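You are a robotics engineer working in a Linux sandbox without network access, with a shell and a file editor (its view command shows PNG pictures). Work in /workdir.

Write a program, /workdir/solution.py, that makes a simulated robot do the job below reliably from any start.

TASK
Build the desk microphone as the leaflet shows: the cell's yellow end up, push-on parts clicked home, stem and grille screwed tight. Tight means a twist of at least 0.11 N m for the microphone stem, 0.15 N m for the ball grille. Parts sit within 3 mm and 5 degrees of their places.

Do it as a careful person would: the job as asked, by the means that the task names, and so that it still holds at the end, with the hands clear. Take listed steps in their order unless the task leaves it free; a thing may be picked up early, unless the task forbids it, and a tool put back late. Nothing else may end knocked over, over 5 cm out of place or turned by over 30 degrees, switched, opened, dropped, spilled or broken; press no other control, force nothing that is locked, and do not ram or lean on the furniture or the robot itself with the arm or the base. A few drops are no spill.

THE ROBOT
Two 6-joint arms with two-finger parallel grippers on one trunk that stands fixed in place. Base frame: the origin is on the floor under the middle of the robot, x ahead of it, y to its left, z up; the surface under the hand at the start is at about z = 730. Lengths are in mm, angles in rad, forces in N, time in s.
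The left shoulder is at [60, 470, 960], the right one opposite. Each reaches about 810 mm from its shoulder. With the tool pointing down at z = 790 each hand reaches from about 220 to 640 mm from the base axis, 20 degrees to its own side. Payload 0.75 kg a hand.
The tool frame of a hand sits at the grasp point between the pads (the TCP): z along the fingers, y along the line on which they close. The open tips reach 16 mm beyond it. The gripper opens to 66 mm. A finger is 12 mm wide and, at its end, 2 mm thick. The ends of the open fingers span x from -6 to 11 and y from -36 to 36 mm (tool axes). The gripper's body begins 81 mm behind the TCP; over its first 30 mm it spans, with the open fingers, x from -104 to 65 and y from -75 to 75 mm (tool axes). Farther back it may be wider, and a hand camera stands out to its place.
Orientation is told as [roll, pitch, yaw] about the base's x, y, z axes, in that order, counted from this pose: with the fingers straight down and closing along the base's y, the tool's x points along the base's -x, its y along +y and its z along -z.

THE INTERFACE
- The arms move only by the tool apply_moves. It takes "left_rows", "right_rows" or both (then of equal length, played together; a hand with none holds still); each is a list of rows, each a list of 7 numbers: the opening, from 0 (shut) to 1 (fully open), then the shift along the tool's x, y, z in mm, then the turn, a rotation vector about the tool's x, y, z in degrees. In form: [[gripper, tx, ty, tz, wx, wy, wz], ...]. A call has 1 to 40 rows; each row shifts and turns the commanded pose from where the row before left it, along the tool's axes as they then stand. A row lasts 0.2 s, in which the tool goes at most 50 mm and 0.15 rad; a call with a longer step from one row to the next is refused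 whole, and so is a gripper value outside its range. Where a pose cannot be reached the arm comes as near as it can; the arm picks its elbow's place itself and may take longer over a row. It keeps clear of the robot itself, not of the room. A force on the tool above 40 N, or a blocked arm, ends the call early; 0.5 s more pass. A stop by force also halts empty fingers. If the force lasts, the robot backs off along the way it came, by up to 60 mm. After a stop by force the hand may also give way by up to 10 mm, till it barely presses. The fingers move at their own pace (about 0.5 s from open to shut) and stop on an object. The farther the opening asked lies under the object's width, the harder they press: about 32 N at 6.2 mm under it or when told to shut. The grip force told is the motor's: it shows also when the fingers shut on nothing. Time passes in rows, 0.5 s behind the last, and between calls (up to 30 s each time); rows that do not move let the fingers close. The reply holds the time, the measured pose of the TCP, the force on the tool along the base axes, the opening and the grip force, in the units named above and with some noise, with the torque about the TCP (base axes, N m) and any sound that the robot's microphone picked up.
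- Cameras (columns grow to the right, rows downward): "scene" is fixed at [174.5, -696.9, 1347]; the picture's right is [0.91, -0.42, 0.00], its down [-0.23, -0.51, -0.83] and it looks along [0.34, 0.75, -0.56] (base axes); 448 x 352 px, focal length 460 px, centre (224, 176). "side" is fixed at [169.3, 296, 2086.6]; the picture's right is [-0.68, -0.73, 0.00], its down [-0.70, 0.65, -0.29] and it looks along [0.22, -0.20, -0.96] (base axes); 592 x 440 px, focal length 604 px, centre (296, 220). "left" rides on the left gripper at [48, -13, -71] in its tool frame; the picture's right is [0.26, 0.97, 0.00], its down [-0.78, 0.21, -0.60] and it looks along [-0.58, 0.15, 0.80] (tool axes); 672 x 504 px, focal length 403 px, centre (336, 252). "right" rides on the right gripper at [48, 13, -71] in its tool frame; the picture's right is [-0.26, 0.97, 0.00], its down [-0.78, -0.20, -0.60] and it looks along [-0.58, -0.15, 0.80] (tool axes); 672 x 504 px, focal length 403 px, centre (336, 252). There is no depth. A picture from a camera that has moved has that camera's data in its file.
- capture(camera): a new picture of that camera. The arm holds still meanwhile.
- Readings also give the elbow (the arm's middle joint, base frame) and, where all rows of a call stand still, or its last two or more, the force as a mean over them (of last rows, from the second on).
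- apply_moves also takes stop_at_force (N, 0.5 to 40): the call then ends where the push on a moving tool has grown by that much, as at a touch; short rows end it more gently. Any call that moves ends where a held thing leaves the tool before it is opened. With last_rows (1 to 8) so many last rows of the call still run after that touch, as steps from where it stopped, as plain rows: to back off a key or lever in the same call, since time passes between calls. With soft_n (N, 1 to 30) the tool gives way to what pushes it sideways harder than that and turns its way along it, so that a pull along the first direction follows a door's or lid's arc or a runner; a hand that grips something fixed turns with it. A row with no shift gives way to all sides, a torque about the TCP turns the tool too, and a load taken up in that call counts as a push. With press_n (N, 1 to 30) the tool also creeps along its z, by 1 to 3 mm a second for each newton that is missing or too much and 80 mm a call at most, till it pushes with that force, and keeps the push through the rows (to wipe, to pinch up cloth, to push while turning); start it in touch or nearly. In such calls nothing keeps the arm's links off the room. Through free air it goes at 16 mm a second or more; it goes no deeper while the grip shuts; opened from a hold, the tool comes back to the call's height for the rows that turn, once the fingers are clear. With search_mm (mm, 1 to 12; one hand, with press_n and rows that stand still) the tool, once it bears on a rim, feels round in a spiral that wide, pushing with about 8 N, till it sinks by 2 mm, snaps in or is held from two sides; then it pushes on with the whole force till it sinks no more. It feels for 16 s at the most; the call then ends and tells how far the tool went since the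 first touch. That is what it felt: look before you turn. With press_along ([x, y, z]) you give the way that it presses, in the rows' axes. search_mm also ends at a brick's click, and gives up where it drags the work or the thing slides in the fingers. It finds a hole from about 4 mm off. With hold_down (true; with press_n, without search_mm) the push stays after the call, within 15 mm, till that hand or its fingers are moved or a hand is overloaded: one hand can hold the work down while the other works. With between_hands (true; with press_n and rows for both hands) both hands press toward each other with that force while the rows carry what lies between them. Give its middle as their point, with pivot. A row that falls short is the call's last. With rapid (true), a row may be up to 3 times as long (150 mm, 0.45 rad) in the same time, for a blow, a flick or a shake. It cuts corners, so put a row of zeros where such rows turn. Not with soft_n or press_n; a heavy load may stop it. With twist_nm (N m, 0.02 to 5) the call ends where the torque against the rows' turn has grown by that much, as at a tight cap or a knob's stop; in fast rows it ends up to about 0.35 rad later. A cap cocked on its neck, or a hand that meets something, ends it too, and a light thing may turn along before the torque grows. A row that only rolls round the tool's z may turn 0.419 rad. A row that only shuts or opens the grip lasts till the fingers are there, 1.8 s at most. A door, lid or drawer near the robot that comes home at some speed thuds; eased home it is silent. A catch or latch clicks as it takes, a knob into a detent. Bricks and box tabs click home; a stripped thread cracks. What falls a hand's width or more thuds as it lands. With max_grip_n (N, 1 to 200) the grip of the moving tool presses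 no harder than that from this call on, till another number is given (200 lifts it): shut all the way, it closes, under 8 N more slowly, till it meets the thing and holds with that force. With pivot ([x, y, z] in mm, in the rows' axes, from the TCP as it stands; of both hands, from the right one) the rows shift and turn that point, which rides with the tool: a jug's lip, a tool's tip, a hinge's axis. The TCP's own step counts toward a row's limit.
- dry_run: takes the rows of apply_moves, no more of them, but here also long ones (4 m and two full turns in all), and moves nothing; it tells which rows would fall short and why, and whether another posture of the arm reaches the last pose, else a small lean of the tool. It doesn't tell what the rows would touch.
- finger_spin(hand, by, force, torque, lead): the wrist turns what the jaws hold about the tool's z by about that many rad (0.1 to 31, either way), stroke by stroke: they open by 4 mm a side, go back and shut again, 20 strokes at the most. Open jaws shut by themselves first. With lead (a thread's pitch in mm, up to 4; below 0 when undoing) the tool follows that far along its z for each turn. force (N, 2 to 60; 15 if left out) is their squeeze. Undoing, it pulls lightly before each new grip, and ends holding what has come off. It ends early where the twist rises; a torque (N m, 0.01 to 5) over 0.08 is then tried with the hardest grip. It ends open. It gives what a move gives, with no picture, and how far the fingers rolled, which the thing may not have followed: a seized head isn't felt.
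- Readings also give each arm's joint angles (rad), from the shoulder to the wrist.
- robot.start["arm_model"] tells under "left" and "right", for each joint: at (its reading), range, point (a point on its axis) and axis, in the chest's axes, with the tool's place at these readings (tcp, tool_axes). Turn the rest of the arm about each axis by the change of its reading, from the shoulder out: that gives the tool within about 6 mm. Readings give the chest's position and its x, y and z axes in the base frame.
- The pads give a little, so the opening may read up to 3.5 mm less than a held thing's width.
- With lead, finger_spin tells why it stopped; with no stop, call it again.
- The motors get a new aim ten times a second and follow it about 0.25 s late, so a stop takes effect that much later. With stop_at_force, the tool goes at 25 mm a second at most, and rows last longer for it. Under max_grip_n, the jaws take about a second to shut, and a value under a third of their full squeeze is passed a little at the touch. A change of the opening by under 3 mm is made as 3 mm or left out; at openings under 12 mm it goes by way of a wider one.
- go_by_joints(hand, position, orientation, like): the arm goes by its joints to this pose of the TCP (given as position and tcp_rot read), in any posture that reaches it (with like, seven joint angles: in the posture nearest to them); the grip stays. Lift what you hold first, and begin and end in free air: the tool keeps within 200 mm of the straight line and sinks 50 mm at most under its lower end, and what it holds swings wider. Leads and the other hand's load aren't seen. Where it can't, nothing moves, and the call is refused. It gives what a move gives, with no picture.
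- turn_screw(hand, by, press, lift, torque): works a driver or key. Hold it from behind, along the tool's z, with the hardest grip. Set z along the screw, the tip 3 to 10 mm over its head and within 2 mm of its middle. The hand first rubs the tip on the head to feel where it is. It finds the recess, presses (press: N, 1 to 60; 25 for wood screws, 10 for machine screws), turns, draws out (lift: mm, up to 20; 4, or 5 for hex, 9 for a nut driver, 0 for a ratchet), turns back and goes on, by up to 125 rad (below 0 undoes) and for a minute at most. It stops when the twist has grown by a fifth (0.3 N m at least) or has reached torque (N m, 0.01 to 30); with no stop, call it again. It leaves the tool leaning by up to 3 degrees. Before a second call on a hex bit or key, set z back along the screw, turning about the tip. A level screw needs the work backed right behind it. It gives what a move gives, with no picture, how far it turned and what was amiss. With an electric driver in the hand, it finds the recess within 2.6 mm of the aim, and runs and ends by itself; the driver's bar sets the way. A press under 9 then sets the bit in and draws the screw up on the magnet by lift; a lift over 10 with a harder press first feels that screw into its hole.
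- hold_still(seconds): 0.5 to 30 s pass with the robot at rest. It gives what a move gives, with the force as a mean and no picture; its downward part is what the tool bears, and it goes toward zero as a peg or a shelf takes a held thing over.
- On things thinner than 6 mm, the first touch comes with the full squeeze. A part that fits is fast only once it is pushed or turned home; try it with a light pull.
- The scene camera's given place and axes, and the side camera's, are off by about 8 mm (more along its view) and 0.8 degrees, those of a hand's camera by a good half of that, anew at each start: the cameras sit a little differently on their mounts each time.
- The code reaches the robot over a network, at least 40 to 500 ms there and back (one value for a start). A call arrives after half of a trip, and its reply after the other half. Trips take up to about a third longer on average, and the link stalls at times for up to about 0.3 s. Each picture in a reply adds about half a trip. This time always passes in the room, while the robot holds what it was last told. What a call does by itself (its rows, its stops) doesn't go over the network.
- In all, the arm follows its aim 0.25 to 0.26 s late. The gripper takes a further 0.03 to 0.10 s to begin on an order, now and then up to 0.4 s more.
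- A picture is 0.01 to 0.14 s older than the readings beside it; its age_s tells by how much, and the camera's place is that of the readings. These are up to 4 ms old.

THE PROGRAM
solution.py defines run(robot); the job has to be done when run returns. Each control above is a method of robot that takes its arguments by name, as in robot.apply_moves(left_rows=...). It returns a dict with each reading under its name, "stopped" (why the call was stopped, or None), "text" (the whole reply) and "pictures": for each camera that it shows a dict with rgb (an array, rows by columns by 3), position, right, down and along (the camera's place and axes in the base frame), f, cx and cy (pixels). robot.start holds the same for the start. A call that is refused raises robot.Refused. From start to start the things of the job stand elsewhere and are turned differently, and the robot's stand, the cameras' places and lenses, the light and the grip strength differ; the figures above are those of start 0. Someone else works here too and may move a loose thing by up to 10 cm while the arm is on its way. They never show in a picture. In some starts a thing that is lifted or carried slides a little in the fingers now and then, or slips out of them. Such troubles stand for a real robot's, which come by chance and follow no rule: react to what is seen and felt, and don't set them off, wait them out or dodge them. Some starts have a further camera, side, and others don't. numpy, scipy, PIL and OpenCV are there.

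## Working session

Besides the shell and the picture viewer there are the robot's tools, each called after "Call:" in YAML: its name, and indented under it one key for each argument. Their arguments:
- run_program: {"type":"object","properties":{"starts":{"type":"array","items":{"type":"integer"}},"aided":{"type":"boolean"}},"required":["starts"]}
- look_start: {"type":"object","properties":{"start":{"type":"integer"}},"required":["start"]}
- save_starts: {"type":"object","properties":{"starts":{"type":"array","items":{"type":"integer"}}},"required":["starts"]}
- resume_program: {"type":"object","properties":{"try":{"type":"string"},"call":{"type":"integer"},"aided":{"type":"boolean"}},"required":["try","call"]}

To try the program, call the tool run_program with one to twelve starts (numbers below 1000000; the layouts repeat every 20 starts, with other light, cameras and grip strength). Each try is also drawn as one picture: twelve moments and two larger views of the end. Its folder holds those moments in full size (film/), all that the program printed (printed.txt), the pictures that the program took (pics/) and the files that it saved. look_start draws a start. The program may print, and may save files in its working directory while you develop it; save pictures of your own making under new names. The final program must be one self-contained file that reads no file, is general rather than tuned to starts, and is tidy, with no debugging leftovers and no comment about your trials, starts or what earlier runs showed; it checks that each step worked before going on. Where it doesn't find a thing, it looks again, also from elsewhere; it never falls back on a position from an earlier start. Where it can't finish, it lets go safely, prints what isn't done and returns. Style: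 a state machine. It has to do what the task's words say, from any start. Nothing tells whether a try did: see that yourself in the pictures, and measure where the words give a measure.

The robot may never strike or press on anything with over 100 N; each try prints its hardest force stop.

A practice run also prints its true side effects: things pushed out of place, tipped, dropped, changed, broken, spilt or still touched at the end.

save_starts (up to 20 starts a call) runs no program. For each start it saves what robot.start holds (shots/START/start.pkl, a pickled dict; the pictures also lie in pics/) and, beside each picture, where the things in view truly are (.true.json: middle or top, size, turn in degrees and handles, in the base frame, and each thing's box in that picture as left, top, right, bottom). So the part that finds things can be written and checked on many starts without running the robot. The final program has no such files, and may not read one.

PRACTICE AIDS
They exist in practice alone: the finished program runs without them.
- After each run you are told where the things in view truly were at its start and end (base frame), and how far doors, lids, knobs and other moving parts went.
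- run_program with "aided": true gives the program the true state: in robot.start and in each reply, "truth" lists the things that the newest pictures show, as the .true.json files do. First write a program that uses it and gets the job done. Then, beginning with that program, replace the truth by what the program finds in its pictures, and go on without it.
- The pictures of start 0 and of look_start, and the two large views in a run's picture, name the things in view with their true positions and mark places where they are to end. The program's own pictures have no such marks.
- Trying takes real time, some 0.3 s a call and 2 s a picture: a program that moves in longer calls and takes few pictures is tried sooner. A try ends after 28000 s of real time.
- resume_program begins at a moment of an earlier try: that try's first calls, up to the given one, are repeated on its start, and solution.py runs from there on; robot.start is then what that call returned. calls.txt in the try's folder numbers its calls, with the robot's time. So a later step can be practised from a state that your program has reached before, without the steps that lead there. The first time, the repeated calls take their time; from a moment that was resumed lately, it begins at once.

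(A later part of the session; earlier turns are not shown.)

```bash
cd /workdir; cat src/a_base.py src/b_arm.py src/c_view.py src/d_calib.py
```

```text
"""Builds the desk microphone with two soft-jointed arms and their hand cameras.

The program is a state machine (class Job).  It calibrates both arms on the
leaflet, finds the parts, draws the base to where a hand can stand upright
over it, and fits the parts in the leaflet's order.  Every state checks its
result by sight, sound or touch before the next one begins.

Lengths are in mm, angles in rad unless named degrees, forces in N.
"""
import contextlib
import copy
import functools
import itertools
from collections import Counter, namedtuple

import cv2
import numpy as np
from scipy.optimize import least_squares
from scipy.spatial import ConvexHull, cKDTree
from scipy.spatial.transform import Rotation


# ---------------------------------------------------------------- geometry

EX, EY, UP = np.eye(3)
DOWNWARD = np.diag([-1.0, 1.0, -1.0])       # tool axes with the fingers down
BOARD_Z, TABLE_Z = 740.0, 730.0

Pose = namedtuple("Pose", "p R")


class Trouble(Exception):
    """A step did not work; the state machine decides what follows."""


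class Stopped(Trouble):
    """The robot ended a move early."""


def vec(*values):
    return np.array(values, float)


def norm(v):
    return np.linalg.norm(v, axis=-1)


def unit(v):
    return v / np.maximum(norm(v), 1e-9)[..., None]


def turn(rotvec):
    return cv2.Rodrigues(np.array(rotvec, float))[0]


def rotvec(R):
    return Rotation.from_matrix(R).as_rotvec()


def rot_y(a):
    c, s = np.cos(a), np.sin(a)
    return np.array([[c, 0, s], [0, 1, 0], [-s, 0, c]])


def rot_z(a):
    c, s = np.cos(a), np.sin(a)
    return np.array([[c, -s, 0], [s, c, 0], [0, 0, 1]])


def tool_axes(roll=0.0, pitch=0.0, yaw=0.0):
    """Tool axes for roll, pitch and yaw in degrees from 'fingers down'."""
    roll, pitch, yaw = np.radians([roll, pitch, yaw])
    return rot_z(yaw) @ rot_y(pitch) @ turn(EX * roll) @ DOWNWARD


def bearing(v):
    return np.arctan2(v[1], v[0])


def at_height(p, z):
    return vec(p[0], p[1], z)


def swing(a, b):
    """The least turn that takes direction a to direction b."""
    axis = np.cross(a, b)
    return turn(unit(axis) * np.arctan2(norm(axis), a @ b))


def placed(frame, pose):
    """A pose that is given in a frame's axes, in the axes of the frame's parent."""
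    return Pose(frame.p + frame.R @ pose.p, frame.R @ pose.R)


def relative(frame, pose):
    return Pose((pose.p - frame.p) @ frame.R, frame.R.T @ pose.R)


# -------------------------------------------------------------- kinematics

UPPER_ARM, FOREARM, WRIST_TO_TCP = vec(59.55, 0, 300), 300.0, 199.7
JOINT_LOW = vec(-3.05, -1.81, 0.2, -3.05, -1.83, -3.0)
JOINT_HIGH = vec(3.05, 1.22, 2.8, 3.05, 2.19, 3.0)             # a tighter elbow brings the hand against the body
JOINT_STIFFNESS = vec(43, 265, 227, 10.4, 37, 10.4)            # N m / rad
FINGER_END, FULL_OPENING = 15.75, 66.0
CAMERA_TURN = {"left": (-0.5441, -0.4188, 1.2639), "right": (-0.4487, -0.5827, 1.7593)}


def within_limits(q, margin):
    return q is not None and bool(((q > JOINT_LOW + margin) & (q < JOINT_HIGH - margin)).all())


class Chain:
    """One arm's kinematics, with the errors of its joints and mounts.

    errors: mount turn (3), mount shift (3), offsets of joints 2 to 6 (5),
    camera shift (3) and camera turn (3).  All zero gives the arm as it is read.
    """

    def __init__(self, side, errors=np.zeros(17)):
        self.side, self.sign = side, 1 if side == "right" else -1
        self.mount = turn(errors[0:3])
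        self.shoulder = vec(60, -470 * self.sign, 960) + errors[3:6]
        self.offsets = np.r_[0, errors[6:11]]
        self.camera = Pose(vec(48, 12.7 * self.sign, -70.6) + errors[11:14],
                           turn(errors[14:17]) @ turn(CAMERA_TURN[side]))

    def links(self, q):
        """The TCP's pose, and a point on and the direction of each joint axis."""
        q, s = q + self.offsets, self.sign
        upper = self.mount @ rot_z(s * q[0]) @ rot_y(q[1])
        fore = upper @ rot_y(q[2])
        hand = fore @ rot_z(s * q[3]) @ rot_y(q[4])
        elbow = self.shoulder + upper @ UPPER_ARM
        wrist = elbow + fore[:, 2] * FOREARM
        points = np.array([self.shoulder, self.shoulder, elbow, wrist, wrist, wrist])
        axes = np.array([s * self.mount[:, 2], upper[:, 1], upper[:, 1],
                         s * fore[:, 2], hand[:, 1], s * hand[:, 2]])
        return Pose(wrist + hand[:, 2] * WRIST_TO_TCP, hand @ rot_z(s * q[5])), points, axes

    def tool(self, q):
        return self.links(q)[0]

    def eye(self, q):
        return placed(self.tool(q), self.camera)

    def jacobian(self, q, tip):
        """How a point fixed in the tool shifts (3 rows) and turns (3 rows) with the joints."""
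        (p, R), points, axes = self.links(q)
        return np.vstack([np.cross(axes, p + R @ tip - points).T, axes.T])

    def joints(self, p, R):
        """Joint angles for a TCP pose; None if it is out of reach."""
        w = self.mount.T @ (p - R[:, 2] * WRIST_TO_TCP - self.shoulder)
        upper, crook = norm(UPPER_ARM), np.arctan2(UPPER_ARM[0], UPPER_ARM[2])
        cosine = (w @ w - upper ** 2 - FOREARM ** 2) / (2 * upper * FOREARM)
        if abs(cosine) > 1:
            return None
        bend = np.arccos(cosine)
        lift = np.arctan2(norm(w[:2]), w[2]) - np.arctan2(FOREARM * np.sin(bend), upper + FOREARM * cosine)
        M = (self.mount @ rot_z(bearing(w)) @ rot_y(lift + bend)).T @ R
        return vec(self.sign * bearing(w), lift - crook, bend + crook, self.sign * bearing(M[:, 2]),
                   np.arccos(np.clip(M[2, 2], -1, 1)), self.sign * np.arctan2(M[2, 1], -M[2, 0])) - self.offsets


# ------------------------------------------------------------------ motion

HARDEST_READING = 35.0          # N; a push ends here, short of the robot's own stop


class Link:
    """The robot and its newest readings; `clicks` counts the fits heard to snap in and not to pop out."""

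    def __init__(self, robot):
        self.robot, self.readings, self.clicks = robot, robot.start, 0

    def call(self, control, **arguments):
        try:
            reply = getattr(self.robot, control)(**arguments)
        except self.robot.Refused as refusal:
            raise Trouble(f"{control} was refused: {refusal}")
        if "left_position" in reply:
            self.readings = reply
        heard = str(reply.get("heard") or "")
        self.clicks += heard.count("snap") - heard.count("pop")
        return reply


class Arm:
    """One arm, steered in joint space against the sag and friction of its joints.

    `tip` is the point, fixed in the tool, that the moves place; `aim` holds the
    joint angles last commanded and `goal` the pose that they were meant to give.
    `held` is the thing in the fingers, with its pose in the tool's axes.
    """

    def __init__(self, link, side):
        self.link, self.side, self.held = link, side, None
        self.read = self.chain = Chain(side)
        self.tip, self.trim, self.gain = np.zeros(3), np.zeros(6), np.ones(3)
        self.opening = min(self.width, FULL_OPENING)
        self.aim, self.goal, self.aim_known = self.q, self.pose, False

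    def reading(self, name):
        return np.array(self.link.readings[f"{self.side}_{name}"], float)

    @property
    def width(self):
        return float(self.reading("width"))

    @property
    def q(self):
        """The joint readings, sharpened by the finer reading of the TCP's pose."""
        q = np.delete(self.reading("joint angles"), 2)
        p, R = self.read.tool(q)
        axes = tool_axes(*np.degrees(self.reading("tcp_rot")))
        weight = 1 / np.repeat([50, 0.6], 3)
        A = np.vstack([self.read.jacobian(q, np.zeros(3)) * weight[:, None], np.eye(6)])
        b = np.r_[np.r_[self.reading("position") - p, rotvec(axes @ R.T)] * weight, np.zeros(6)]
        return q + np.linalg.lstsq(A, b, rcond=None)[0]

    @property
    def pose(self):
        """Where the tip truly is, and the tool's true axes."""
        return self.tip_pose(self.q)

    def holds(self):
        return self.held is not None and self.width > 6

    def tip_pose(self, q):
        p, R = self.chain.tool(q)
        return Pose(p + R @ self.tip, R)

    def use_tip(self, tip):
        self.goal, self.tip = Pose(self.goal.p + self.goal.R @ (tip - self.tip), self.goal.R), tip

    def joints(self, p, R):
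        q = self.chain.joints(p - R @ self.tip, R)
        if not within_limits(q, 0.03):
            raise Trouble(f"the {self.side} arm cannot reach that far")
        return q

    def compensate(self, q, motion):
        """The command that brings the joints to q when they arrive with this motion."""
        tool, (shoulder, _, elbow, wrist, *_), axes = self.read.links(q)
        hand = wrist + tool.R[:, 2] * 75
        masses = ((0.8, shoulder + 0.65 * (elbow - shoulder)), (1.1, (elbow + wrist) / 2), (1.1, hand))
        loads = [9.81e-3 * axes[1] @ np.cross(UP, sum(m * (c - pivot) for m, c in borne))
                 for pivot, borne in ((shoulder, masses), (elbow, masses[1:]))]
        sag = vec(0, 2.1 * loads[0], 2.3 * loads[1], 0, 0, 0)
        friction = vec(5, 4 + loads[0], 6.5, 2.5, 2, 4.3)
        return q + 1e-3 * (friction * np.clip(motion / 0.003, -1, 1) - sag) + self.trim

    def play(self, steps, **options):
        """Plays shifts and turns (in degrees) along the tool's axes."""
        rows = np.c_[np.full(len(steps), self.opening / FULL_OPENING), steps].tolist()
        for i in range(0, len(rows), 40):
            reply = self.link.call("apply_moves", **{self.side + "_rows": rows[i:i + 40]}, **options)
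            if reply["stopped"]:
                self.aim, self.goal, self.trim, self.aim_known = self.q, self.pose, np.zeros(6), False
                raise Stopped(f"the {self.side} arm was stopped: {reply['stopped']}")

    def send(self, stops, pace=35.0, rest=0):
        """Commands straight lines in joint space, at most `pace` mm a row, then `rest` still rows."""
        path = [self.aim]
        for a, b in zip([self.aim, *stops], stops):
            poses = [self.read.tool(q) for q in np.linspace(a, b, 9)]
            rows = 8 * max(max(norm(u.p - v.p) / pace, norm(rotvec(u.R.T @ v.R)) / 0.12)
                           for u, v in zip(poses, poses[1:]))
            path += list(np.linspace(a, b, int(rows) + 2)[1:])
        poses = [self.read.tool(q) for q in path]
        steps = [relative(a, b) for a, b in zip(poses, poses[1:])]
        self.play([[*p, *np.degrees(rotvec(R))] for p, R in steps] + [[0] * 6] * rest)
        self.aim = path[-1]

    def synchronise(self):
        """Makes the robot's commanded pose equal to `aim` again, as it is not after a stop."""
        q = self.compensate(self.q, 0)
        p, R = self.read.tool(q)
        try:
            reply = self.link.call("go_by_joints", hand=self.side, position=p.tolist(),
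                                   orientation=Rotation.from_matrix(R @ DOWNWARD).as_euler("xyz").tolist(),
                                   like=np.insert(q, 2, 0).tolist())
        except Trouble:
            return
        self.aim, self.aim_known = q, not reply["stopped"]

    def sweep(self, stops):
        """Goes through free air by these joint vectors, and comes to rest at the last."""
        self.trim = np.zeros(6)
        if not self.aim_known:
            self.synchronise()
        motions = np.diff([self.q, *stops], axis=0) / 5
        self.goal = self.tip_pose(stops[-1])
        self.send([self.compensate(q, motion) for q, motion in zip(stops, motions)], rest=2)
        if np.abs(self.q - stops[-1]).max() > 0.1:
            self.aim_known = False
            raise Trouble(f"the {self.side} arm did not get where it was sent")

    def glide(self, p, pace=15.0):
        """Moves the tip on a straight line, keeping the tool's axes."""
        start, R = self.goal
        path = [self.joints(point, R) for point in np.linspace(start, p, int(norm(p - start) / pace) + 2)]
        self.goal = Pose(p, R)
        self.send([self.compensate(b, b - a) for a, b in zip(path, path[1:])])

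    def steer(self, p, gain):
        """Bends the wrist, whose joints stick least, so that the tip comes over p."""
        J = self.chain.jacobian(self.q, self.tip)[:2, 3:5]
        change = gain * np.linalg.solve(J.T @ J + 40 ** 2 * np.eye(2), J.T @ (p - self.pose.p)[:2])
        self.trim[3:5] = np.clip(self.trim[3:5] + change, -0.1, 0.1)

    def advance(self, p):
        """Moves the tip to p, and trims the joints that trail for the next move."""
        self.glide(p)
        self.trim += 0.6 * np.clip(self.joints(*self.goal) - self.q, -0.02, 0.02)

    def lower(self, p, tolerance=0.7):
        """Brings the tip straight down onto p; returns how far above p it has come to rest."""
        owed, height = 0.0, self.pose.p[2] - p[2]
        for count in range(24):
            step = np.clip(0.45 * height, min(2.5, height), max(7, height - 25)) if height > 0.5 else 0
            if height - step > 12:
                self.advance(at_height(p, self.goal.p[2] - step))
            else:
                self.glide(at_height(p, self.goal.p[2] - step))
            miss = self.pose.p - p
            owed, height = max(0, owed + step - height + miss[2]), miss[2]
            if owed > 10 or height < 0.5 and (norm(miss[:2]) < tolerance or count > 16):
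                break
            if height < 12:
                self.steer(p, 0.7)
        return height

    def bear(self, p, force):
        """Commands the tip to p, on its way down, with a downward push on top of that."""
        self.goal = Pose(p, self.goal.R)
        q = self.joints(*self.goal)
        deflection = 1e-3 * force * self.chain.jacobian(self.q, self.tip)[2] / JOINT_STIFFNESS
        self.send([self.compensate(q, q - self.joints(p + 3 * UP, self.goal.R)) - deflection])

    def wiggle(self):
        """Rolls the wrist to and fro about the tip, so that a part that bears on a rim slides off it."""
        J = self.chain.jacobian(self.q, self.tip)[:2]
        stroke = 0.25 * np.r_[0, 0, 0, np.linalg.solve(J[:, 3:5], -J[:, 5]), 1]
        self.send([self.aim + stroke * share for share in (1, -1, 1, -1, 0)])

    def push(self, p, most, axis=UP, wiggles=0):
        """Goes down an axis to p, or till a click, with up to `most` N; returns how far above p it ends."""
        force, lead, clicks = 0.0, np.clip(self.goal.p[2] - self.pose.p[2], -4, 4), self.link.clicks
        for _ in range(80):
            z = self.pose.p[2]
            if z < p[2] + 0.3 or self.link.clicks > clicks or self.reading("ft_force")[2] > HARDEST_READING:
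                break
            track = p + axis * (z - p[2])
            self.bear(at_height(track, z + lead - 2), force)
            self.steer(track, 0.4)
            if z - self.pose.p[2] > 1.2:
                force = max(0, force - 4)
            elif force < most:
                force += 2
            elif wiggles and z > p[2] + 2.5:
                self.wiggle()
                wiggles -= z - self.pose.p[2] < 1.5
            else:
                break
        return self.pose.p[2] - p[2]

    def relax(self):
        """Commands the posture that the arm has, so that it presses on nothing."""
        self.goal, self.trim = self.pose, np.zeros(6)
        self.send([self.compensate(self.q, 0)], pace=10)

    def roll(self, angle, pace=0.2):
        """Turns the tool clockwise about its z."""
        rows = int(abs(angle) / pace) + 1
        self.play([[0, 0, 0, 0, 0, np.degrees(angle / rows)]] * rows)
        step = Pose(np.zeros(3), rot_z(angle))
        self.aim, self.goal = self.read.joints(*placed(self.read.tool(self.aim), step)), placed(self.goal, step)

    def set_opening(self, opening, squeeze=200):
        self.opening = float(np.clip(opening, 0, FULL_OPENING))
        self.play([[0] * 6], max_grip_n=squeeze)

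    def look(self):
        picture = self.link.call("capture", camera=self.side)["pictures"][self.side]
        R = np.array([picture[k] for k in ("right", "down", "along")]).T @ self.read.camera.R.T
        q = self.read.joints(picture["position"] - R @ self.read.camera.p, R)
        if q is None or np.abs(q - self.q).max() > 0.02:
            q = self.q
        return View(picture, self.chain, q, self.width, self.gain)


# ---------------------------------------------------------------- pictures

MAT_COLOUR, FAINT_EDGE = vec(98, 121, 141), 0.25
MATERIALS = {           # ranges of redness, blueness and brightness (see View.tones)
    "mat": ((-0.22, -0.16), (0.11, 0.17), (4.2, 5.4)),
    "wood": ((0.13, 0.22), (-0.35, -0.19), (4.5, 5.6)),
    "green": ((-1.4, -0.45), (-0.8, -0.25), (3.0, 5.6)),
    "blue": ((-0.5, -0.15), (0.25, 0.55), (3.0, 5.3)),
    "orange": ((0.28, 0.9), (-1.2, -0.25), (3.3, 5.5)),
    "yellow": ((0.0, 0.3), (-1.7, -0.47), (3.8, 5.6)),
    "brass": ((0.0, 0.4), (-1.4, -0.45), (3.4, 4.8)),
    "gilt": ((0.0, 0.7), (-1.5, -0.35), (3.2, 5.6)),
    "dark": ((-0.17, 0.12), (-0.25, 0.15), (2.0, 4.05)),
    "knurl": ((-0.15, 0.15), (-0.2, 0.15), (2.0, 4.25)),
    "grey": ((-0.12, 0.1), (-0.15, 0.11), (2.6, 4.7)),
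    "slate": ((-0.05, 0.05), (-0.02, 0.09), (4.0, 4.75)),
    "white": ((-0.05, 0.06), (-0.05, 0.05), (4.8, 6.0)),
    "steel": ((-0.09, 0.1), (-0.14, 0.07), (4.2, 6.0)),
    "mesh": ((-0.04, 0.07), (-0.04, 0.07), (3.9, 5.4)),
    "mirror": ((-0.09, 0.1), (-0.14, 0.09), (4.9, 6.0)),        # where it faces the ceiling
}
TONE_RANGES, TONE_SLACK = np.float32(list(MATERIALS.values())), np.float32([0.035, 0.04, 0.15])
MAT, WOOD, *PART_MATERIALS, MIRROR = range(len(MATERIALS))


def finger_corners(width, depth):
    """Corners of the +y finger's cross-section this far behind its end (tool axes)."""
    return np.array([[x, width / 2 + y, FINGER_END - depth]
                     for x in (8.06 + 0.206 * depth, -1.75 - 0.349 * depth)
                     for y in (0.096 * depth, 2.07 + 0.429 * depth)])


def sample(image, uv, border=cv2.BORDER_REPLICATE):
    """The image's values at pixel positions of any array shape."""
    flat = np.clip(uv, -1e4, 1e4).astype(np.float32).reshape(-1, 2)
    padded = np.vstack([flat, np.zeros((-len(flat) % 1024 or 1024, 2), np.float32)]).reshape(-1, 1024, 2)
    values = cv2.remap(image, padded, None, cv2.INTER_LINEAR, borderMode=border)
    return values.reshape(-1, *image.shape[2:])[:len(flat)].reshape(*uv.shape[:-1], *image.shape[2:])


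class View:
    """A hand camera's picture and the arm posture that it was taken in."""

    def __init__(self, picture, chain, q, width, gain):
        self.rgb = np.ascontiguousarray(picture["rgb"], np.uint8)
        self.focal, self.centre = picture["f"], vec(picture["cx"], picture["cy"]) - 0.5
        self.q, self.width, self.gain, self.fields = q, width, gain, {}
        self.place(chain)

    def place(self, chain):
        """Sets the camera's pose by these kinematics and masks the hand's own fingers."""
        self.side, self.eye, self.tool = chain.side, chain.eye(self.q), chain.tool(self.q)
        self.unhidden = np.full(self.rgb.shape[:2], 255, np.uint8)
        root = vec(29, self.width / 2 + 30, -46)
        corners = np.vstack([finger_corners(self.width, 0), finger_corners(self.width, 68), root])
        for mirror in (1, -1):
            self.cover(self.tool.p + corners * (1, mirror, 1) @ self.tool.R.T)

    def cover(self, points):
        """Masks the hull of these points."""
        outline = cv2.convexHull(self.project(points).round().astype(np.int32))
        self.unhidden = cv2.polylines(cv2.fillConvexPoly(self.unhidden.copy(), outline, 0), [outline], True, 0, 7)

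    def from_tool(self):
        """This view with the tool's axes in place of the base's."""
        view = copy.copy(self)
        view.eye, view.tool = relative(self.tool, self.eye), Pose(np.zeros(3), np.eye(3))
        return view

    def project(self, points):
        local = (points - self.eye.p) @ self.eye.R
        return local[..., :2] / np.maximum(local[..., 2:], 1.0) * self.focal + self.centre

    def shows(self, uv):
        return sample(self.unhidden, uv, cv2.BORDER_CONSTANT) == 255

    def edge_field(self, blur, tint):
        """Each pixel's edge direction (as a doubled angle), scaled to 1 on the ridge of an edge.

        With `tint` over 1, changes of hue count for more and those of brightness for less.
        """
        if (blur, tint) not in self.fields:
            root = np.sqrt(np.float32(self.rgb * self.gain + 20))
            grey = root.mean(-1, keepdims=True)
            smooth = cv2.GaussianBlur(grey / tint + (root - grey) * tint, (0, 0), blur)
            gx, gy = (cv2.Sobel(smooth, -1, d, 1 - d, ksize=1) * blur for d in (1, 0))
            xx, yy, xy = (gx * gx).sum(-1), (gy * gy).sum(-1), (gx * gy).sum(-1)
            ridge = cv2.dilate(xx + yy, np.ones((int(4 * blur) | 1,) * 2)) + FAINT_EDGE ** 2
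            self.fields[blur, tint] = np.dstack([(xx - yy) / ridge, 2 * xy / ridge])
        return self.fields[blur, tint]

    def tones(self):
        """Each pixel's redness, blueness and brightness, on log scales."""
        r, g, b = np.log(cv2.GaussianBlur(self.rgb * self.gain, (0, 0), 0.8) + 12).transpose(2, 0, 1)
        return np.dstack([r - g, b - g, (r + g + b) / 3]).astype(np.float32)

    def likeness(self, uv, materials):
        """How well the picture's colours at these pixels suit these materials (0 to 1)."""
        tones, ranges = sample(self.tones, uv), TONE_RANGES[materials]
        beyond = (tones - np.clip(tones, ranges[..., 0], ranges[..., 1])) / TONE_SLACK
        return np.exp(-0.5 * np.einsum("...c,...c->...", beyond, beyond))


def white_balance(views):
    """The gain that gives the mat in one camera's pictures its known colour."""
    pixels = np.vstack([view.rgb[::6, ::6][view.unhidden[::6, ::6] > 0] for view in views]).astype(float)
    r, g, b = pixels.T
    bluish = (b > 1.2 * r) & (b < 1.9 * r) & (g > 50)
    if bluish.sum() < 1000:
        raise Trouble("the mat was not seen")
    return MAT_COLOUR / np.median(pixels[bluish], 0)


# ------------------------------------------------------------- calibration
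# The leaflet is flat and rich in detail.  Marks matched between pictures of it,
# from varied postures of both arms, give the errors of joints and mounts.

LEAFLET_LEAN, LEAFLET_SIZE, LEAFLET_FOOT_Z = np.radians(30), (420.0, 297.0), 746.0
LEAFLET_AXES = rot_y(LEAFLET_LEAN) @ np.array([-EY, UP, -EX]).T      # across, up the sheet, facing
ERROR_SPREAD = np.repeat([0.006, 0.04, 6, 0.07, 4, 0.008], [2, 1, 3, 5, 3, 3])


def sheet_points(foot_x, coordinates):
    return vec(foot_x, 0, LEAFLET_FOOT_Z) + coordinates @ LEAFLET_AXES[:, :2].T


def flatten(view, foot_x):
    """The view as seen square on to the leaflet's plane: grey image, mask and source pixels."""
    grid = np.stack(np.meshgrid(np.arange(-400, 400, 0.8), np.arange(-50, 360, 0.8)), -1)
    uv = view.project(sheet_points(foot_x, grid))
    grey = sample(cv2.cvtColor(view.rgb, cv2.COLOR_RGB2GRAY), uv)
    mask = cv2.erode(view.shows(uv).astype(np.uint8), np.ones((13, 13)))
    white = np.percentile(grey[mask > 0], 90) if mask.any() else 255
    return np.clip(grey * (230.0 / max(white, 20)), 0, 255).astype(np.uint8), mask, uv.astype(np.float32)


def match_marks(views, foot_x, tolerance):
    """Rows [view a, view b, pixel in a, pixel in b] of marks that lie on one plane."""
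    sift, matcher, marks, rows = cv2.SIFT_create(700), cv2.BFMatcher(), [], []
    for view in views:
        grey, mask, uv = flatten(view, foot_x)
        keys, descriptors = sift.detectAndCompute(grey, mask)
        places = np.array([k.pt for k in keys]).reshape(-1, 2) - 0.25
        marks.append((places, descriptors, sample(uv, places)))
    for a, b in itertools.combinations(range(len(views)), 2):
        if min(len(marks[a][0]), len(marks[b][0])) < 20:
            continue
        pairs = np.array([(m.queryIdx, m.trainIdx) for m, n in matcher.knnMatch(marks[a][1], marks[b][1], k=2)
                          if m.distance < 0.75 * n.distance]).reshape(-1, 2)
        if len(pairs) < 15:
            continue
        _, agree = cv2.findHomography(marks[a][0][pairs[:, 0]], marks[b][0][pairs[:, 1]], cv2.RANSAC, tolerance)
        if agree is not None and agree.sum() >= 15:
            pairs = pairs[agree.ravel() > 0]
            pairs = pairs[::len(pairs) // 60 + 1]
            rows += [[a, b, *marks[a][2][i], *marks[b][2][j]] for i, j in pairs]
    return np.array(rows).reshape(-1, 6)


def calibrate(views):
    """Returns both arms' chains and the middle of the leaflet's foot."""
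    def chains(x):
        return {"left": Chain("left", x[:17] * ERROR_SPREAD), "right": Chain("right", x[17:34] * ERROR_SPREAD)}

    def trace(x):
        """Each mark's place on the leaflet by its first view, and its error in the second."""
        arms = chains(x)
        places, axes = map(np.array, zip(*[arms[view.side].eye(view.q) for view in views]))
        rays = np.einsum("nij,nj->ni", axes[first], directions)
        height = (places[first] - sheet_points(x[34], np.zeros(2))) @ LEAFLET_AXES[:, 2]
        points = places[first] - rays * (height / (rays @ LEAFLET_AXES[:, 2]))[:, None]
        local = np.einsum("nij,ni->nj", axes[second], points - places[second])
        return points, local[:, :2] / local[:, 2:] * focal - (marks[:, 4:] - centre)

    def misfit(x):
        return trace(x)[1]

    x, focal, centre = np.r_[np.zeros(34), 570], views[0].focal, views[0].centre
    for tolerance, scales in ((2.0, (50, 5, 1)), (1.5, (0.5,))):
        marks = match_marks(views, x[34], tolerance)
        if len(marks) < 300:
            raise Trouble("the leaflet was not seen well enough to calibrate the arms")
        first, second = marks[:, :2].T.astype(int)
        directions = np.c_[(marks[:, 2:4] - centre) / focal, np.ones(len(marks))]
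        for scale in scales:
            for _ in range(3):
                weight = 0.5 / np.sqrt(1 + (norm(misfit(x)) / scale) ** 2)[:, None] / scale
                x = least_squares(lambda x: np.r_[(misfit(x) * weight).ravel(), x[:34]], x,
                                  method="lm", max_nfev=3 * len(x)).x
        for view in views:
            view.place(chains(x)[view.side])
    if np.median(norm(misfit(x))) > 1.0:
        raise Trouble("the calibration does not fit the pictures")
    return chains(x), vec(x[34], np.percentile(trace(x)[0][norm(misfit(x)) < 1, 1], [0.5, 99.5]).mean())
```

```bash
cd /workdir; cat src/e_shapes.py src/f_things.py src/j_hands.py
```

```text
# ------------------------------------------------------------------ shapes

class Shape:
    """A solid of revolution about z.

    The outline runs from the bottom's middle outward, up and in again.  Each
    (radius, height, material) names the material of the strip that ends there.
    """
    GRAIN, MARGIN = 0.25, 2.0

    def __init__(self, *outline):
        self.outline = np.array([point[:2] for point in outline], float)
        self.materials = np.array([list(MATERIALS).index(point[2]) for point in outline[1:]])
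        self.normals = unit(np.diff(self.outline, axis=0)[:, ::-1] * (1, -1))
        self.radius, self.height = self.outline.max(0)
        self.section = np.zeros(self.cell(self.outline.max(0) + self.MARGIN)[::-1], np.uint8)
        cv2.fillPoly(self.section, [self.cell(self.outline)], 1)
        self.section = cv2.erode(self.section, np.ones((5, 5)))

    def cell(self, rz):
        return np.round((rz + (0, self.MARGIN)) / self.GRAIN).astype(np.int32)

    def width(self, height):
        return 2 * self.GRAIN * (np.flatnonzero(self.section[self.cell(vec(0, height))[1]]).max() + 2)

    def hides(self, points, eye):
        """Whether the solid lies between each point and the eye (all in the shape's axes)."""
        rays, middle = unit(eye - points), UP * self.height / 2
        along = np.sum((middle - points) * rays, -1)
        half = norm(vec(self.radius, self.height / 2)) ** 2 - norm(middle - points) ** 2 + along ** 2
        near = np.flatnonzero(half > 0)
        ends = np.maximum(along[near, None] + np.sqrt(half[near, None]) * (-1, 1), 0)
        steps = ends[:, :1] + np.diff(ends) * np.linspace(0, 1, 40) ** 2
        probes = points[near, None] + rays[near, None] * steps[..., None]
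        cells = self.cell(np.stack([norm(probes[..., :2]), probes[..., 2]], -1))
        cells = np.clip(cells, 0, np.array(self.section.shape[::-1]) - 1)
        hidden = np.zeros(len(points), bool)
        hidden[near] = self.section[cells[..., 1], cells[..., 0]].any(1)
        return hidden

    @functools.cache
    def skin(self, count):
        """Points spread evenly over the surface, with their normals and materials."""
        lengths = norm(np.diff(self.outline, axis=0))
        areas = np.pi * lengths * (self.outline[1:, 0] + self.outline[:-1, 0])
        where = np.interp((np.arange(count) + 0.5) / count, np.r_[0, np.cumsum(areas) / areas.sum()],
                          np.arange(len(self.outline)))
        strip, angle = where.astype(int), np.arange(count) * 2.39996
        rz = self.outline[strip] + np.diff(self.outline, axis=0)[strip] * (where - strip)[:, None]
        return revolve(rz, angle), revolve(self.normals[strip], angle), self.materials[strip]

    def edges(self, eye, spacing):
        """Points on, and directions of, the creases and outlines that face an eye."""
        def facing(strip, rz, angle):
            return np.sum(revolve(self.normals[strip], angle) * (eye - revolve(rz, angle)), -1) > 0

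        points, directions = [], []
        for i, (a, b) in enumerate(zip(self.outline, self.outline[1:])):
            j = (i + 1) % len(self.normals)
            angle = np.arange(0, 2 * np.pi, spacing / max(b[0], 0.1)) if b[0] else np.zeros(0)
            sharp = self.normals[i] @ self.normals[j] < 0.75 or self.materials[i] != self.materials[j]
            angle = angle[facing(i, b, angle) * 1 + facing(j, b, angle) == 1 if not sharp
                          else facing(i, b, angle) | facing(j, b, angle)]
            points.append(revolve(b, angle))
            directions.append(revolve(vec(1, 0), angle + np.pi / 2))
            out, up = self.normals[i]
            cosine = (a[0] - up * (eye[2] - a[1]) / out) / max(norm(eye[:2]), 1e-6) if out > 0 else 2
            if abs(cosine) < 1:
                count = int(norm(b - a) / spacing + 0.7)
                rz = a + (b - a) * (np.arange(count)[:, None] + 0.5) / max(count, 1)
                for angle in bearing(eye) + np.arccos(cosine) * vec(1, -1):
                    points.append(revolve(rz, np.full(count, angle)))
                    directions.append(revolve(unit(b - a), np.full(count, angle)))
        return np.vstack(points), np.vstack(directions)


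def revolve(rz, angle):
    r, z = rz[..., 0], rz[..., 1]
    return np.stack([r * np.cos(angle), r * np.sin(angle), z + 0 * angle], -1)


def ball(radius, middle, degrees, material):
    return [(radius * np.cos(a), middle + radius * np.sin(a), material) for a in np.radians(degrees)]


SHAPES = {
    "cap": Shape((0, 0), (4.2, 0, "dark"), (11, 0, "green"), (11, 13.1, "green"), (9.4, 16, "green"),
                 (0, 16, "green")),
    "knob": Shape((0, 0), (3.1, 0, "dark"), (10.9, 0, "grey"), (10.3, 13.5, "knurl"), (9.3, 16.5, "knurl"),
                  (8.5, 17, "knurl"), (0, 17, "mirror")),
    "stem": Shape((0, 0), (10.5, 0, "steel"), (10.5, 60, "steel"), (7.5, 60, "steel"), (7.5, 70.5, "steel"),
                  (6.2, 72, "steel"), (0, 72, "steel")),
    "barrel": Shape((0, 0), (7.7, 0, "dark"), (13.7, 0, "blue"), (15, 10, "blue"), (16, 60, "blue"),
                    (12.4, 60, "blue"), (12.4, 79, "steel"), (11, 80, "steel"), (9.4, 80, "steel"),
                    (9.4, 86.1, "steel"), (8.7, 87, "steel"), (7.4, 87, "steel"), (0, 87, "dark")),
    "cell": Shape((0, 0), (7, 0, "mirror"), (7, 36, "grey"), (7, 48.5, "yellow"), (0, 48.5, "yellow")),
    "ring": Shape((13, 0), (17.4, 0, "orange"), (17.4, 10, "orange"), (13, 10, "orange"), (13, 0, "orange")),
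    "capsule": Shape((0, 1), (9.4, 1, "gilt"), (9.4, 0, "gilt"), (11.95, 0, "gilt"), (11.95, 23.9, "brass"),
                     (10.5, 27, "brass"), (9.7, 27, "brass"), (8.9, 28.9, "dark"), (0, 28.9, "slate")),
    "grille": Shape((0, 0), (16.5, 0, "steel"), (16.5, 13.3, "mirror"), *ball(24, 30.8, range(-38, 0, 9), "mesh"),
                    (24.9, 29.8, "steel"), (24.9, 33, "steel"), (23.9, 33, "steel"),
                    *ball(24, 30.8, range(18, 91, 9), "mesh")),
    "base": Shape((0, 0), (70, 0, "dark"), (70, 13, "dark"), (67, 19, "slate"), (59.5, 24, "slate"),
                  (0, 24, "slate")),
    "stud": Shape((0, 0), (4.8, 0, "steel"), (4.8, 10, "steel"), (3.9, 11, "steel"), (3.9, 12, "white"),
                  (0, 12, "white")),
    "talk post": Shape((0, 0), (4, 0, "steel"), (4, 7, "steel"), (3, 8, "white"), (0, 8, "white")),
    "gain post": Shape((0, 1), (3, 1, "steel"), (3, 10, "steel"), (2, 11, "white"), (0, 11, "white")),
}


# ------------------------------------------------------------------ things

POSTS = {"stud": vec(22, 0, 24), "talk post": vec(-24, -28, 24), "gain post": vec(-24, 28, 24)}


class Thing:
    """A part at a pose: the middle of its bottom, and its axes with z toward its top."""

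    def __init__(self, name, pose):
        self.name, self.shape, self.pose = name, SHAPES[name], pose

    def point(self, height):
        return self.pose.p + self.pose.R[:, 2] * height

    @property
    def middle(self):
        return self.point(self.shape.height / 2)

    @property
    def pieces(self):
        p, R = self.pose
        posts = POSTS.items() if self.name == "base" else ()
        return [self] + [Thing(name, Pose(p + R @ place, R)) for name, place in posts]

    def move(self, pivot, motion):
        """Shifts by motion[:3] and turns by motion[3:] about the pivot."""
        R = turn(motion[3:])
        self.pose = Pose(pivot + motion[:3] + R @ (self.pose.p - pivot), R @ self.pose.R)


def pieces_of(things):
    return [piece for thing in things for piece in thing.pieces]


def in_sight(points, view, things):
    """Which points the view shows, with these things and the fingers in the way."""
    seen = view.shows(view.project(points))
    for piece in pieces_of(things):
        p, R = piece.pose
        seen[seen] = ~piece.shape.hides((points[seen] - p) @ R, (view.eye.p - p) @ R)
    return seen


def edges_in_sight(things, view, others):
    """Points on the things' visible edges, and the edges' normals in the picture (doubled angle)."""
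    points, directions = [], []
    for piece in pieces_of(things):
        p, R = piece.pose
        spacing = norm(view.eye.p - piece.middle) / view.focal * np.clip(piece.shape.radius / 3, 2, 8)
        local = piece.shape.edges((view.eye.p - p) @ R, spacing)
        points.append(p + local[0] @ R.T)
        directions.append(local[1] @ R.T)
    points, directions = np.vstack(points), np.vstack(directions)
    seen = in_sight(points, view, [*things, *others])
    du, dv = unit(view.project(points[seen] + directions[seen]) - view.project(points[seen])).T
    return points[seen], np.c_[dv * dv - du * du, -2 * du * dv]


def skin_of(things, count):
    """About `count` points on each piece: places, normals, materials, and weights that favour small patches."""
    skins = []
    for piece in pieces_of(things):
        points, normals, materials = piece.shape.skin(count if piece in things else count // 5)
        p, R = piece.pose
        skins.append((p + points @ R.T, normals @ R.T, materials, np.bincount(materials)[materials] ** -0.5))
    return [np.concatenate(column) for column in zip(*skins)]


def skin_in_sight(things, view, others):
    points, normals, materials, weights = skin_of(things, 200)
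    weights = weights * np.sum(normals * unit(view.eye.p - points), -1)
    seen = (weights > 0) & ((materials != MIRROR) | (normals[:, 2] > 0.5))
    seen[seen] = in_sight(points[seen], view, [*things, *others])
    return points[seen], materials[seen], weights[seen]


Match = namedtuple("Match", "edges colour count")       # shares of edges and colours met, edge points seen


def align(things, views, freedom, others=(), blurs=(4, 2, 1)):
    """Moves the things as one till their edges and colours meet those in the pictures.

    freedom: rows of likely motions, each a shift and a turn about the first thing's middle.
    """
    def local(points):
        return (points - pivot - (best @ freedom)[:3]) @ turn((best @ freedom)[3:])

    random, pivot, starts = np.random.default_rng(0), things[0].middle, [thing.pose for thing in things]
    best, spread = np.zeros(len(freedom)), np.eye(len(freedom))
    tint = 2 if any(thing.name == "grille" for thing in things) else 1      # its mesh is full of grey edges
    for blur in blurs:
        sights = [(view, *edges_in_sight(things, view, others), *skin_in_sight(things, view, others)) for view in views]
        sights = [(view, local(rim), normals, local(skin), materials, weights)
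                  for view, rim, normals, skin, materials, weights in sights if len(rim) and len(skin)]
        count, weight = sum(len(sight[1]) for sight in sights), sum(sight[5].sum() for sight in sights)
        if count < 15:
            return Match(0.0, 0.0, count)
        for _ in range(5):
            trials = np.vstack([best, random.multivariate_normal(best, spread, 50 * len(best))])
            motions = trials @ freedom
            turns = Rotation.from_rotvec(motions[:, 3:]).as_matrix().transpose(0, 2, 1)
            shifts, edges, colour = (pivot + motions[:, :3])[:, None], 0, 0
            for view, rim, normals, skin, materials, weights in sights:
                field = sample(view.edge_field(blur, tint), view.project(rim @ turns + shifts))
                edges = edges + np.einsum("tnc,nc->t", field, normals) / count
                colour = colour + view.likeness(view.project(skin @ turns + shifts), materials) @ weights / weight
            merit = min(0.5 * count, 100) * (edges + 0.7 * colour) - 0.5 * norm(trials) ** 2
            order = np.argsort(-merit)[:8 * len(best)]
            best, match = trials[order[0]], Match(edges[order[0]], colour[order[0]], count)
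            spread = (trials[order] - best).T @ (trials[order] - best) / len(order)
        spread = spread * 4 + np.eye(len(best)) * 0.002
        for thing, start in zip(things, starts):
            thing.pose = start
            thing.move(pivot, best @ freedom)
    return match


# ------------------------------------------------------------------ skills

THREAD_TURN, THREAD_PITCH, STROKE = 6 * np.pi, 1.5, 2.8
EMPTY_SIGHT = vec(-18, 38, 100)          # where an empty hand has a thing to look at it (tool axes)


class Hands:
    """What the states are made of: going, looking, taking hold and letting go."""

    def __init__(self, world):
        self.world = world

    def travel(self, arm, q):
        if np.abs(q - arm.q).max() > 0.02:
            arm.sweep(self.world.space(arm).route(arm.q, q, left_or_mirrored(arm, *PARK)))

    def park(self, arm):
        if np.abs(left_or_mirrored(arm, *PARK) - arm.q).max() > 0.1:
            self.travel(arm, left_or_mirrored(arm, *PARK))

    def inspect(self, arm, target, R, sight=EMPTY_SIGHT):
        """Views of a point from two sides: with the point at `sight` in the tool, and at its mirror image."""
        space, views = self.world.space(arm), []
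        inward = unit(at_height(arm.chain.shoulder - target, 0))
        for side in (1, -1):
            for share, lift, pull in itertools.product((1, 0.5, 0), (0, 25, 60), (0, 30, 60)):
                q = arm.chain.joints(target + lift * UP + pull * inward - R @ (sight * (1, side * share, 1)), R)
                if within_limits(q, 0.05) and q[2] > 0.45 and q[4] > 0.12 and space.clearance(q) > 14:
                    self.travel(arm, q)
                    views.append(arm.look())
                    break
        if not views:
            raise Trouble(f"the {arm.side} hand cannot get to where it should look")
        return views

    def find_base(self, views):
        """Looks for the base, with what is fitted on it, all over the mat."""
        def rate(base):
            world.things["base"] = base
            world.restack()
            turn_to_match(world.assembly, views, base.middle)
            align(world.assembly, views, resting_freedom(base, 3, 2), (), (3, 1.5))
            return merit(align(world.assembly, views, resting_freedom(base, 1.5, 2), (), (2, 1))), base

        world = self.world
        bases = candidates("base", views, likely_grounds("base", views, world.board, []), 2)
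        bases += [Thing("base", world.things["base"].pose)] if "base" in world.things else []
        rating, base = max(map(rate, bases), key=lambda entry: entry[0], default=(0, None))
        if rating < LEAST_MERIT["base"]:
            raise Trouble("the base was not found")
        world.things = {"base": base}
        world.restack()

    def find_assembly(self, views, carrier):
        """Corrects the pose of the base, and then that of the stem or the barrel, which may lean on it."""
        world, names = self.world, self.world.fitted
        world.restack()
        firm = [name for name in names if name in ("base", "cap", "knob", "stem")]
        match = align(world.assembly[:len(firm)], views, resting_freedom(world.things["base"], 3, 2),
                      world.besides(*firm))
        world.restack()
        if carrier != "base":
            upper = world.assembly[names.index(carrier):]
            shift, play = 0.6 if merit(match) > 0.2 else 2.5, 0.05 if carrier == "barrel" else 0.01
            others = world.besides(*(thing.name for thing in upper))
            match = align(upper, views, leaning_freedom(upper[0], shift, play), others, (6, 3, 1.5, 1))
        if merit(match) < 0.8 * LEAST_MERIT[carrier]:
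            raise Trouble(f"the {carrier} is not where it was")

    def find_lean(self):
        """Looks at the microphone from both sides, and measures how the barrel leans on the stem."""
        world, views = self.world, []
        world.restack()
        firm, upper = world.assembly[:4], world.assembly[4:]
        for arm in world.arms:
            self.park(world.partner(arm))
            arm.set_opening(FULL_OPENING)
            target = upper[0].point(20)
            R = tool_axes(pitch=-20, yaw=np.degrees(bearing(target - arm.chain.shoulder)))
            views += self.inspect(arm, target, R, vec(-85, 30, 125))
        for view in views:
            seen = [Thing(thing.name, thing.pose) for thing in firm]
            align(seen, [view], np.diag([2, 2, 2, 0.01, 0.01, 0.01]), upper, (4, 2, 1, 1))
            view.eye = placed(firm[0].pose, relative(seen[0].pose, view.eye))
        match = align(upper, views, leaning_freedom(upper[0], 0.2, 0.05), firm, (6, 3, 1.5, 1))
        if merit(match) < LEAST_MERIT["barrel"]:
            raise Trouble("the barrel is not where it was")

    def watch_held(self, arm, views, play):
        """Corrects the pose of the held thing in the hand, which may be off by `play` or have slid."""
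        def fit(freedom, blurs):
            thing = Thing(arm.held.name, arm.held.pose)
            match = align([thing], [view.from_tool() for view in views], freedom, (), blurs)
            return match.edges + 0.7 * match.colour, match, thing

        lever = arm.held.middle - arm.tip
        firm = fit(np.diag([play, play, 0.4, 0.01, 0.012, 0.01]), (3, 2, 1))
        slid = fit(np.array([[*(views[0].tool.R[2] * 5), 0, 0, 0], [1.5, 0, 0, 0, 0, 0], [0, play, 0, 0, 0, 0],
                             [0, 0, 0, 0.01, 0, 0], 0.1 * np.r_[np.cross(EY, lever), EY]]), (6, 3, 1.5, 1))
        _, match, thing = slid if slid[0] > firm[0] + 0.08 else firm
        if match.edges < 0.22:
            raise Trouble(f"the {thing.name} does not sit in the hand as it should")
        arm.held = thing
        for view in views:
            view.cover(view.tool.p + skin_of([arm.held], 200)[0] @ view.tool.R.T)

    def hover(self, arm, point, R):
        self.travel(arm, arm.joints(point, R))
        arm.goal = Pose(point, R)

    def come_down(self, arm, point, R, height, tolerance=0.7):
        """Goes to this height over a point, and from there down onto it."""
        self.hover(arm, point + UP * height, R)
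        if arm.lower(point, tolerance) > 2.5:
            raise Trouble(f"the {arm.side} hand met something on its way down")

    def shut_on(self, arm, name, least, most, squeeze=200):
        arm.set_opening(0, squeeze)
        if not least - 7 < arm.width < most + 2:
            raise Trouble(f"the {arm.side} hand has not got hold of the {name}")

    def take(self, arm, thing, grasp):
        """Shuts the fingers on a thing as the grasp says."""
        arm.use_tip(grasp.tip)
        arm.set_opening(grasp.opening)
        self.come_down(arm, grasp.point, grasp.R, prism_corners(thing)[:, 2].max() - grasp.point[2] + 28, 1.0)
        width = thing.shape.width((grasp.point - thing.pose.p) @ thing.pose.R[:, 2])
        self.shut_on(arm, thing.name, width, 2 * thing.shape.radius)

    def let_go(self, arm, top):
        """Opens the fingers and lifts them over this level."""
        arm.relax()
        arm.held = None
        arm.set_opening(arm.width + FINGER_ROOM + 2)
        ends = arm.chain.tool(arm.q)
        arm.glide(arm.goal.p + UP * max(top + 25 - (ends.p + ends.R[:, 2] * FINGER_END)[2], 25), pace=12)

    def hold_barrel(self, arm):
        """Takes the barrel from the side, low enough for the other hand to turn over it."""
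        world, tip = self.world, vec(2, 0, 2)
        point = world.things["barrel"].point(32)
        space = Space(arm.chain, world.points(axis=point), FULL_OPENING)
        cost, R = space.posture([Pose(point, tool_axes(pitch=-82))], tip, range(0, 360, 10))
        if cost == np.inf:
            raise Trouble(f"the {arm.side} hand cannot get at the barrel")
        arm.set_opening(FULL_OPENING)
        self.find_assembly(self.inspect(arm, point, R, vec(-5, 25, 85)), "barrel")
        point = world.things["barrel"].point(32)
        arm.use_tip(tip)
        self.travel(arm, arm.joints(point - 55 * R[:, 2], R))
        for distance in (40, 28, 18, 10, 5, 2, 0):
            arm.advance(point - distance * R[:, 2])
        self.shut_on(arm, "barrel", 31, 32, squeeze=22)
        arm.relax()

    def leave_barrel(self, arm):
        arm.set_opening(FULL_OPENING)
        arm.relax()
        arm.glide(arm.goal.p - 65 * arm.goal.R[:, 2], pace=12)

    def turn_tight(self, arm, thing, turned, twist):
        """Turns a part down its thread, stroke by stroke, till the wrist reads this twist; yields each step."""
        arm.use_tip(vec(0.5, 0, arm.tip[2]))
        point, tight = at_height(thing.pose.p, arm.pose.p[2]), 0
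        arm.bear(at_height(point, arm.goal.p[2]), 3)
        while tight < 3:
            ahead = THREAD_TURN - 0.5 - turned
            if ahead < -3 * np.pi:
                raise Trouble(f"the {thing.name} does not come tight")
            room = STROKE - arm.chain.sign * arm.aim[5]
            if room < 0.05 or ahead < 0.1 and room < 0.4 and not tight:
                self.take_anew(arm, thing, point)
                continue
            angle = 0.015 if tight else min(room, max(min(ahead, 1.5), 0.04 if ahead > -1.2 else 0.2))
            arm.roll(angle)
            point[2] -= angle * THREAD_PITCH / (2 * np.pi)
            turned += angle
            tight = tight + 1 if arm.reading("wrist_torque")[2] > twist else 0
            yield angle

    def take_anew(self, arm, thing, point):
        """Lets a screwed part go, turns the wrist back, and takes the part again at this point."""
        width = arm.width
        arm.set_opening(width + FINGER_ROOM)
        arm.glide(at_height(point, arm.goal.p[2] + 7))
        arm.roll(-STROKE - arm.chain.sign * arm.aim[5], pace=0.4)
        arm.lower(point, 1.0)
        self.shut_on(arm, thing.name, width, width + 2)
```

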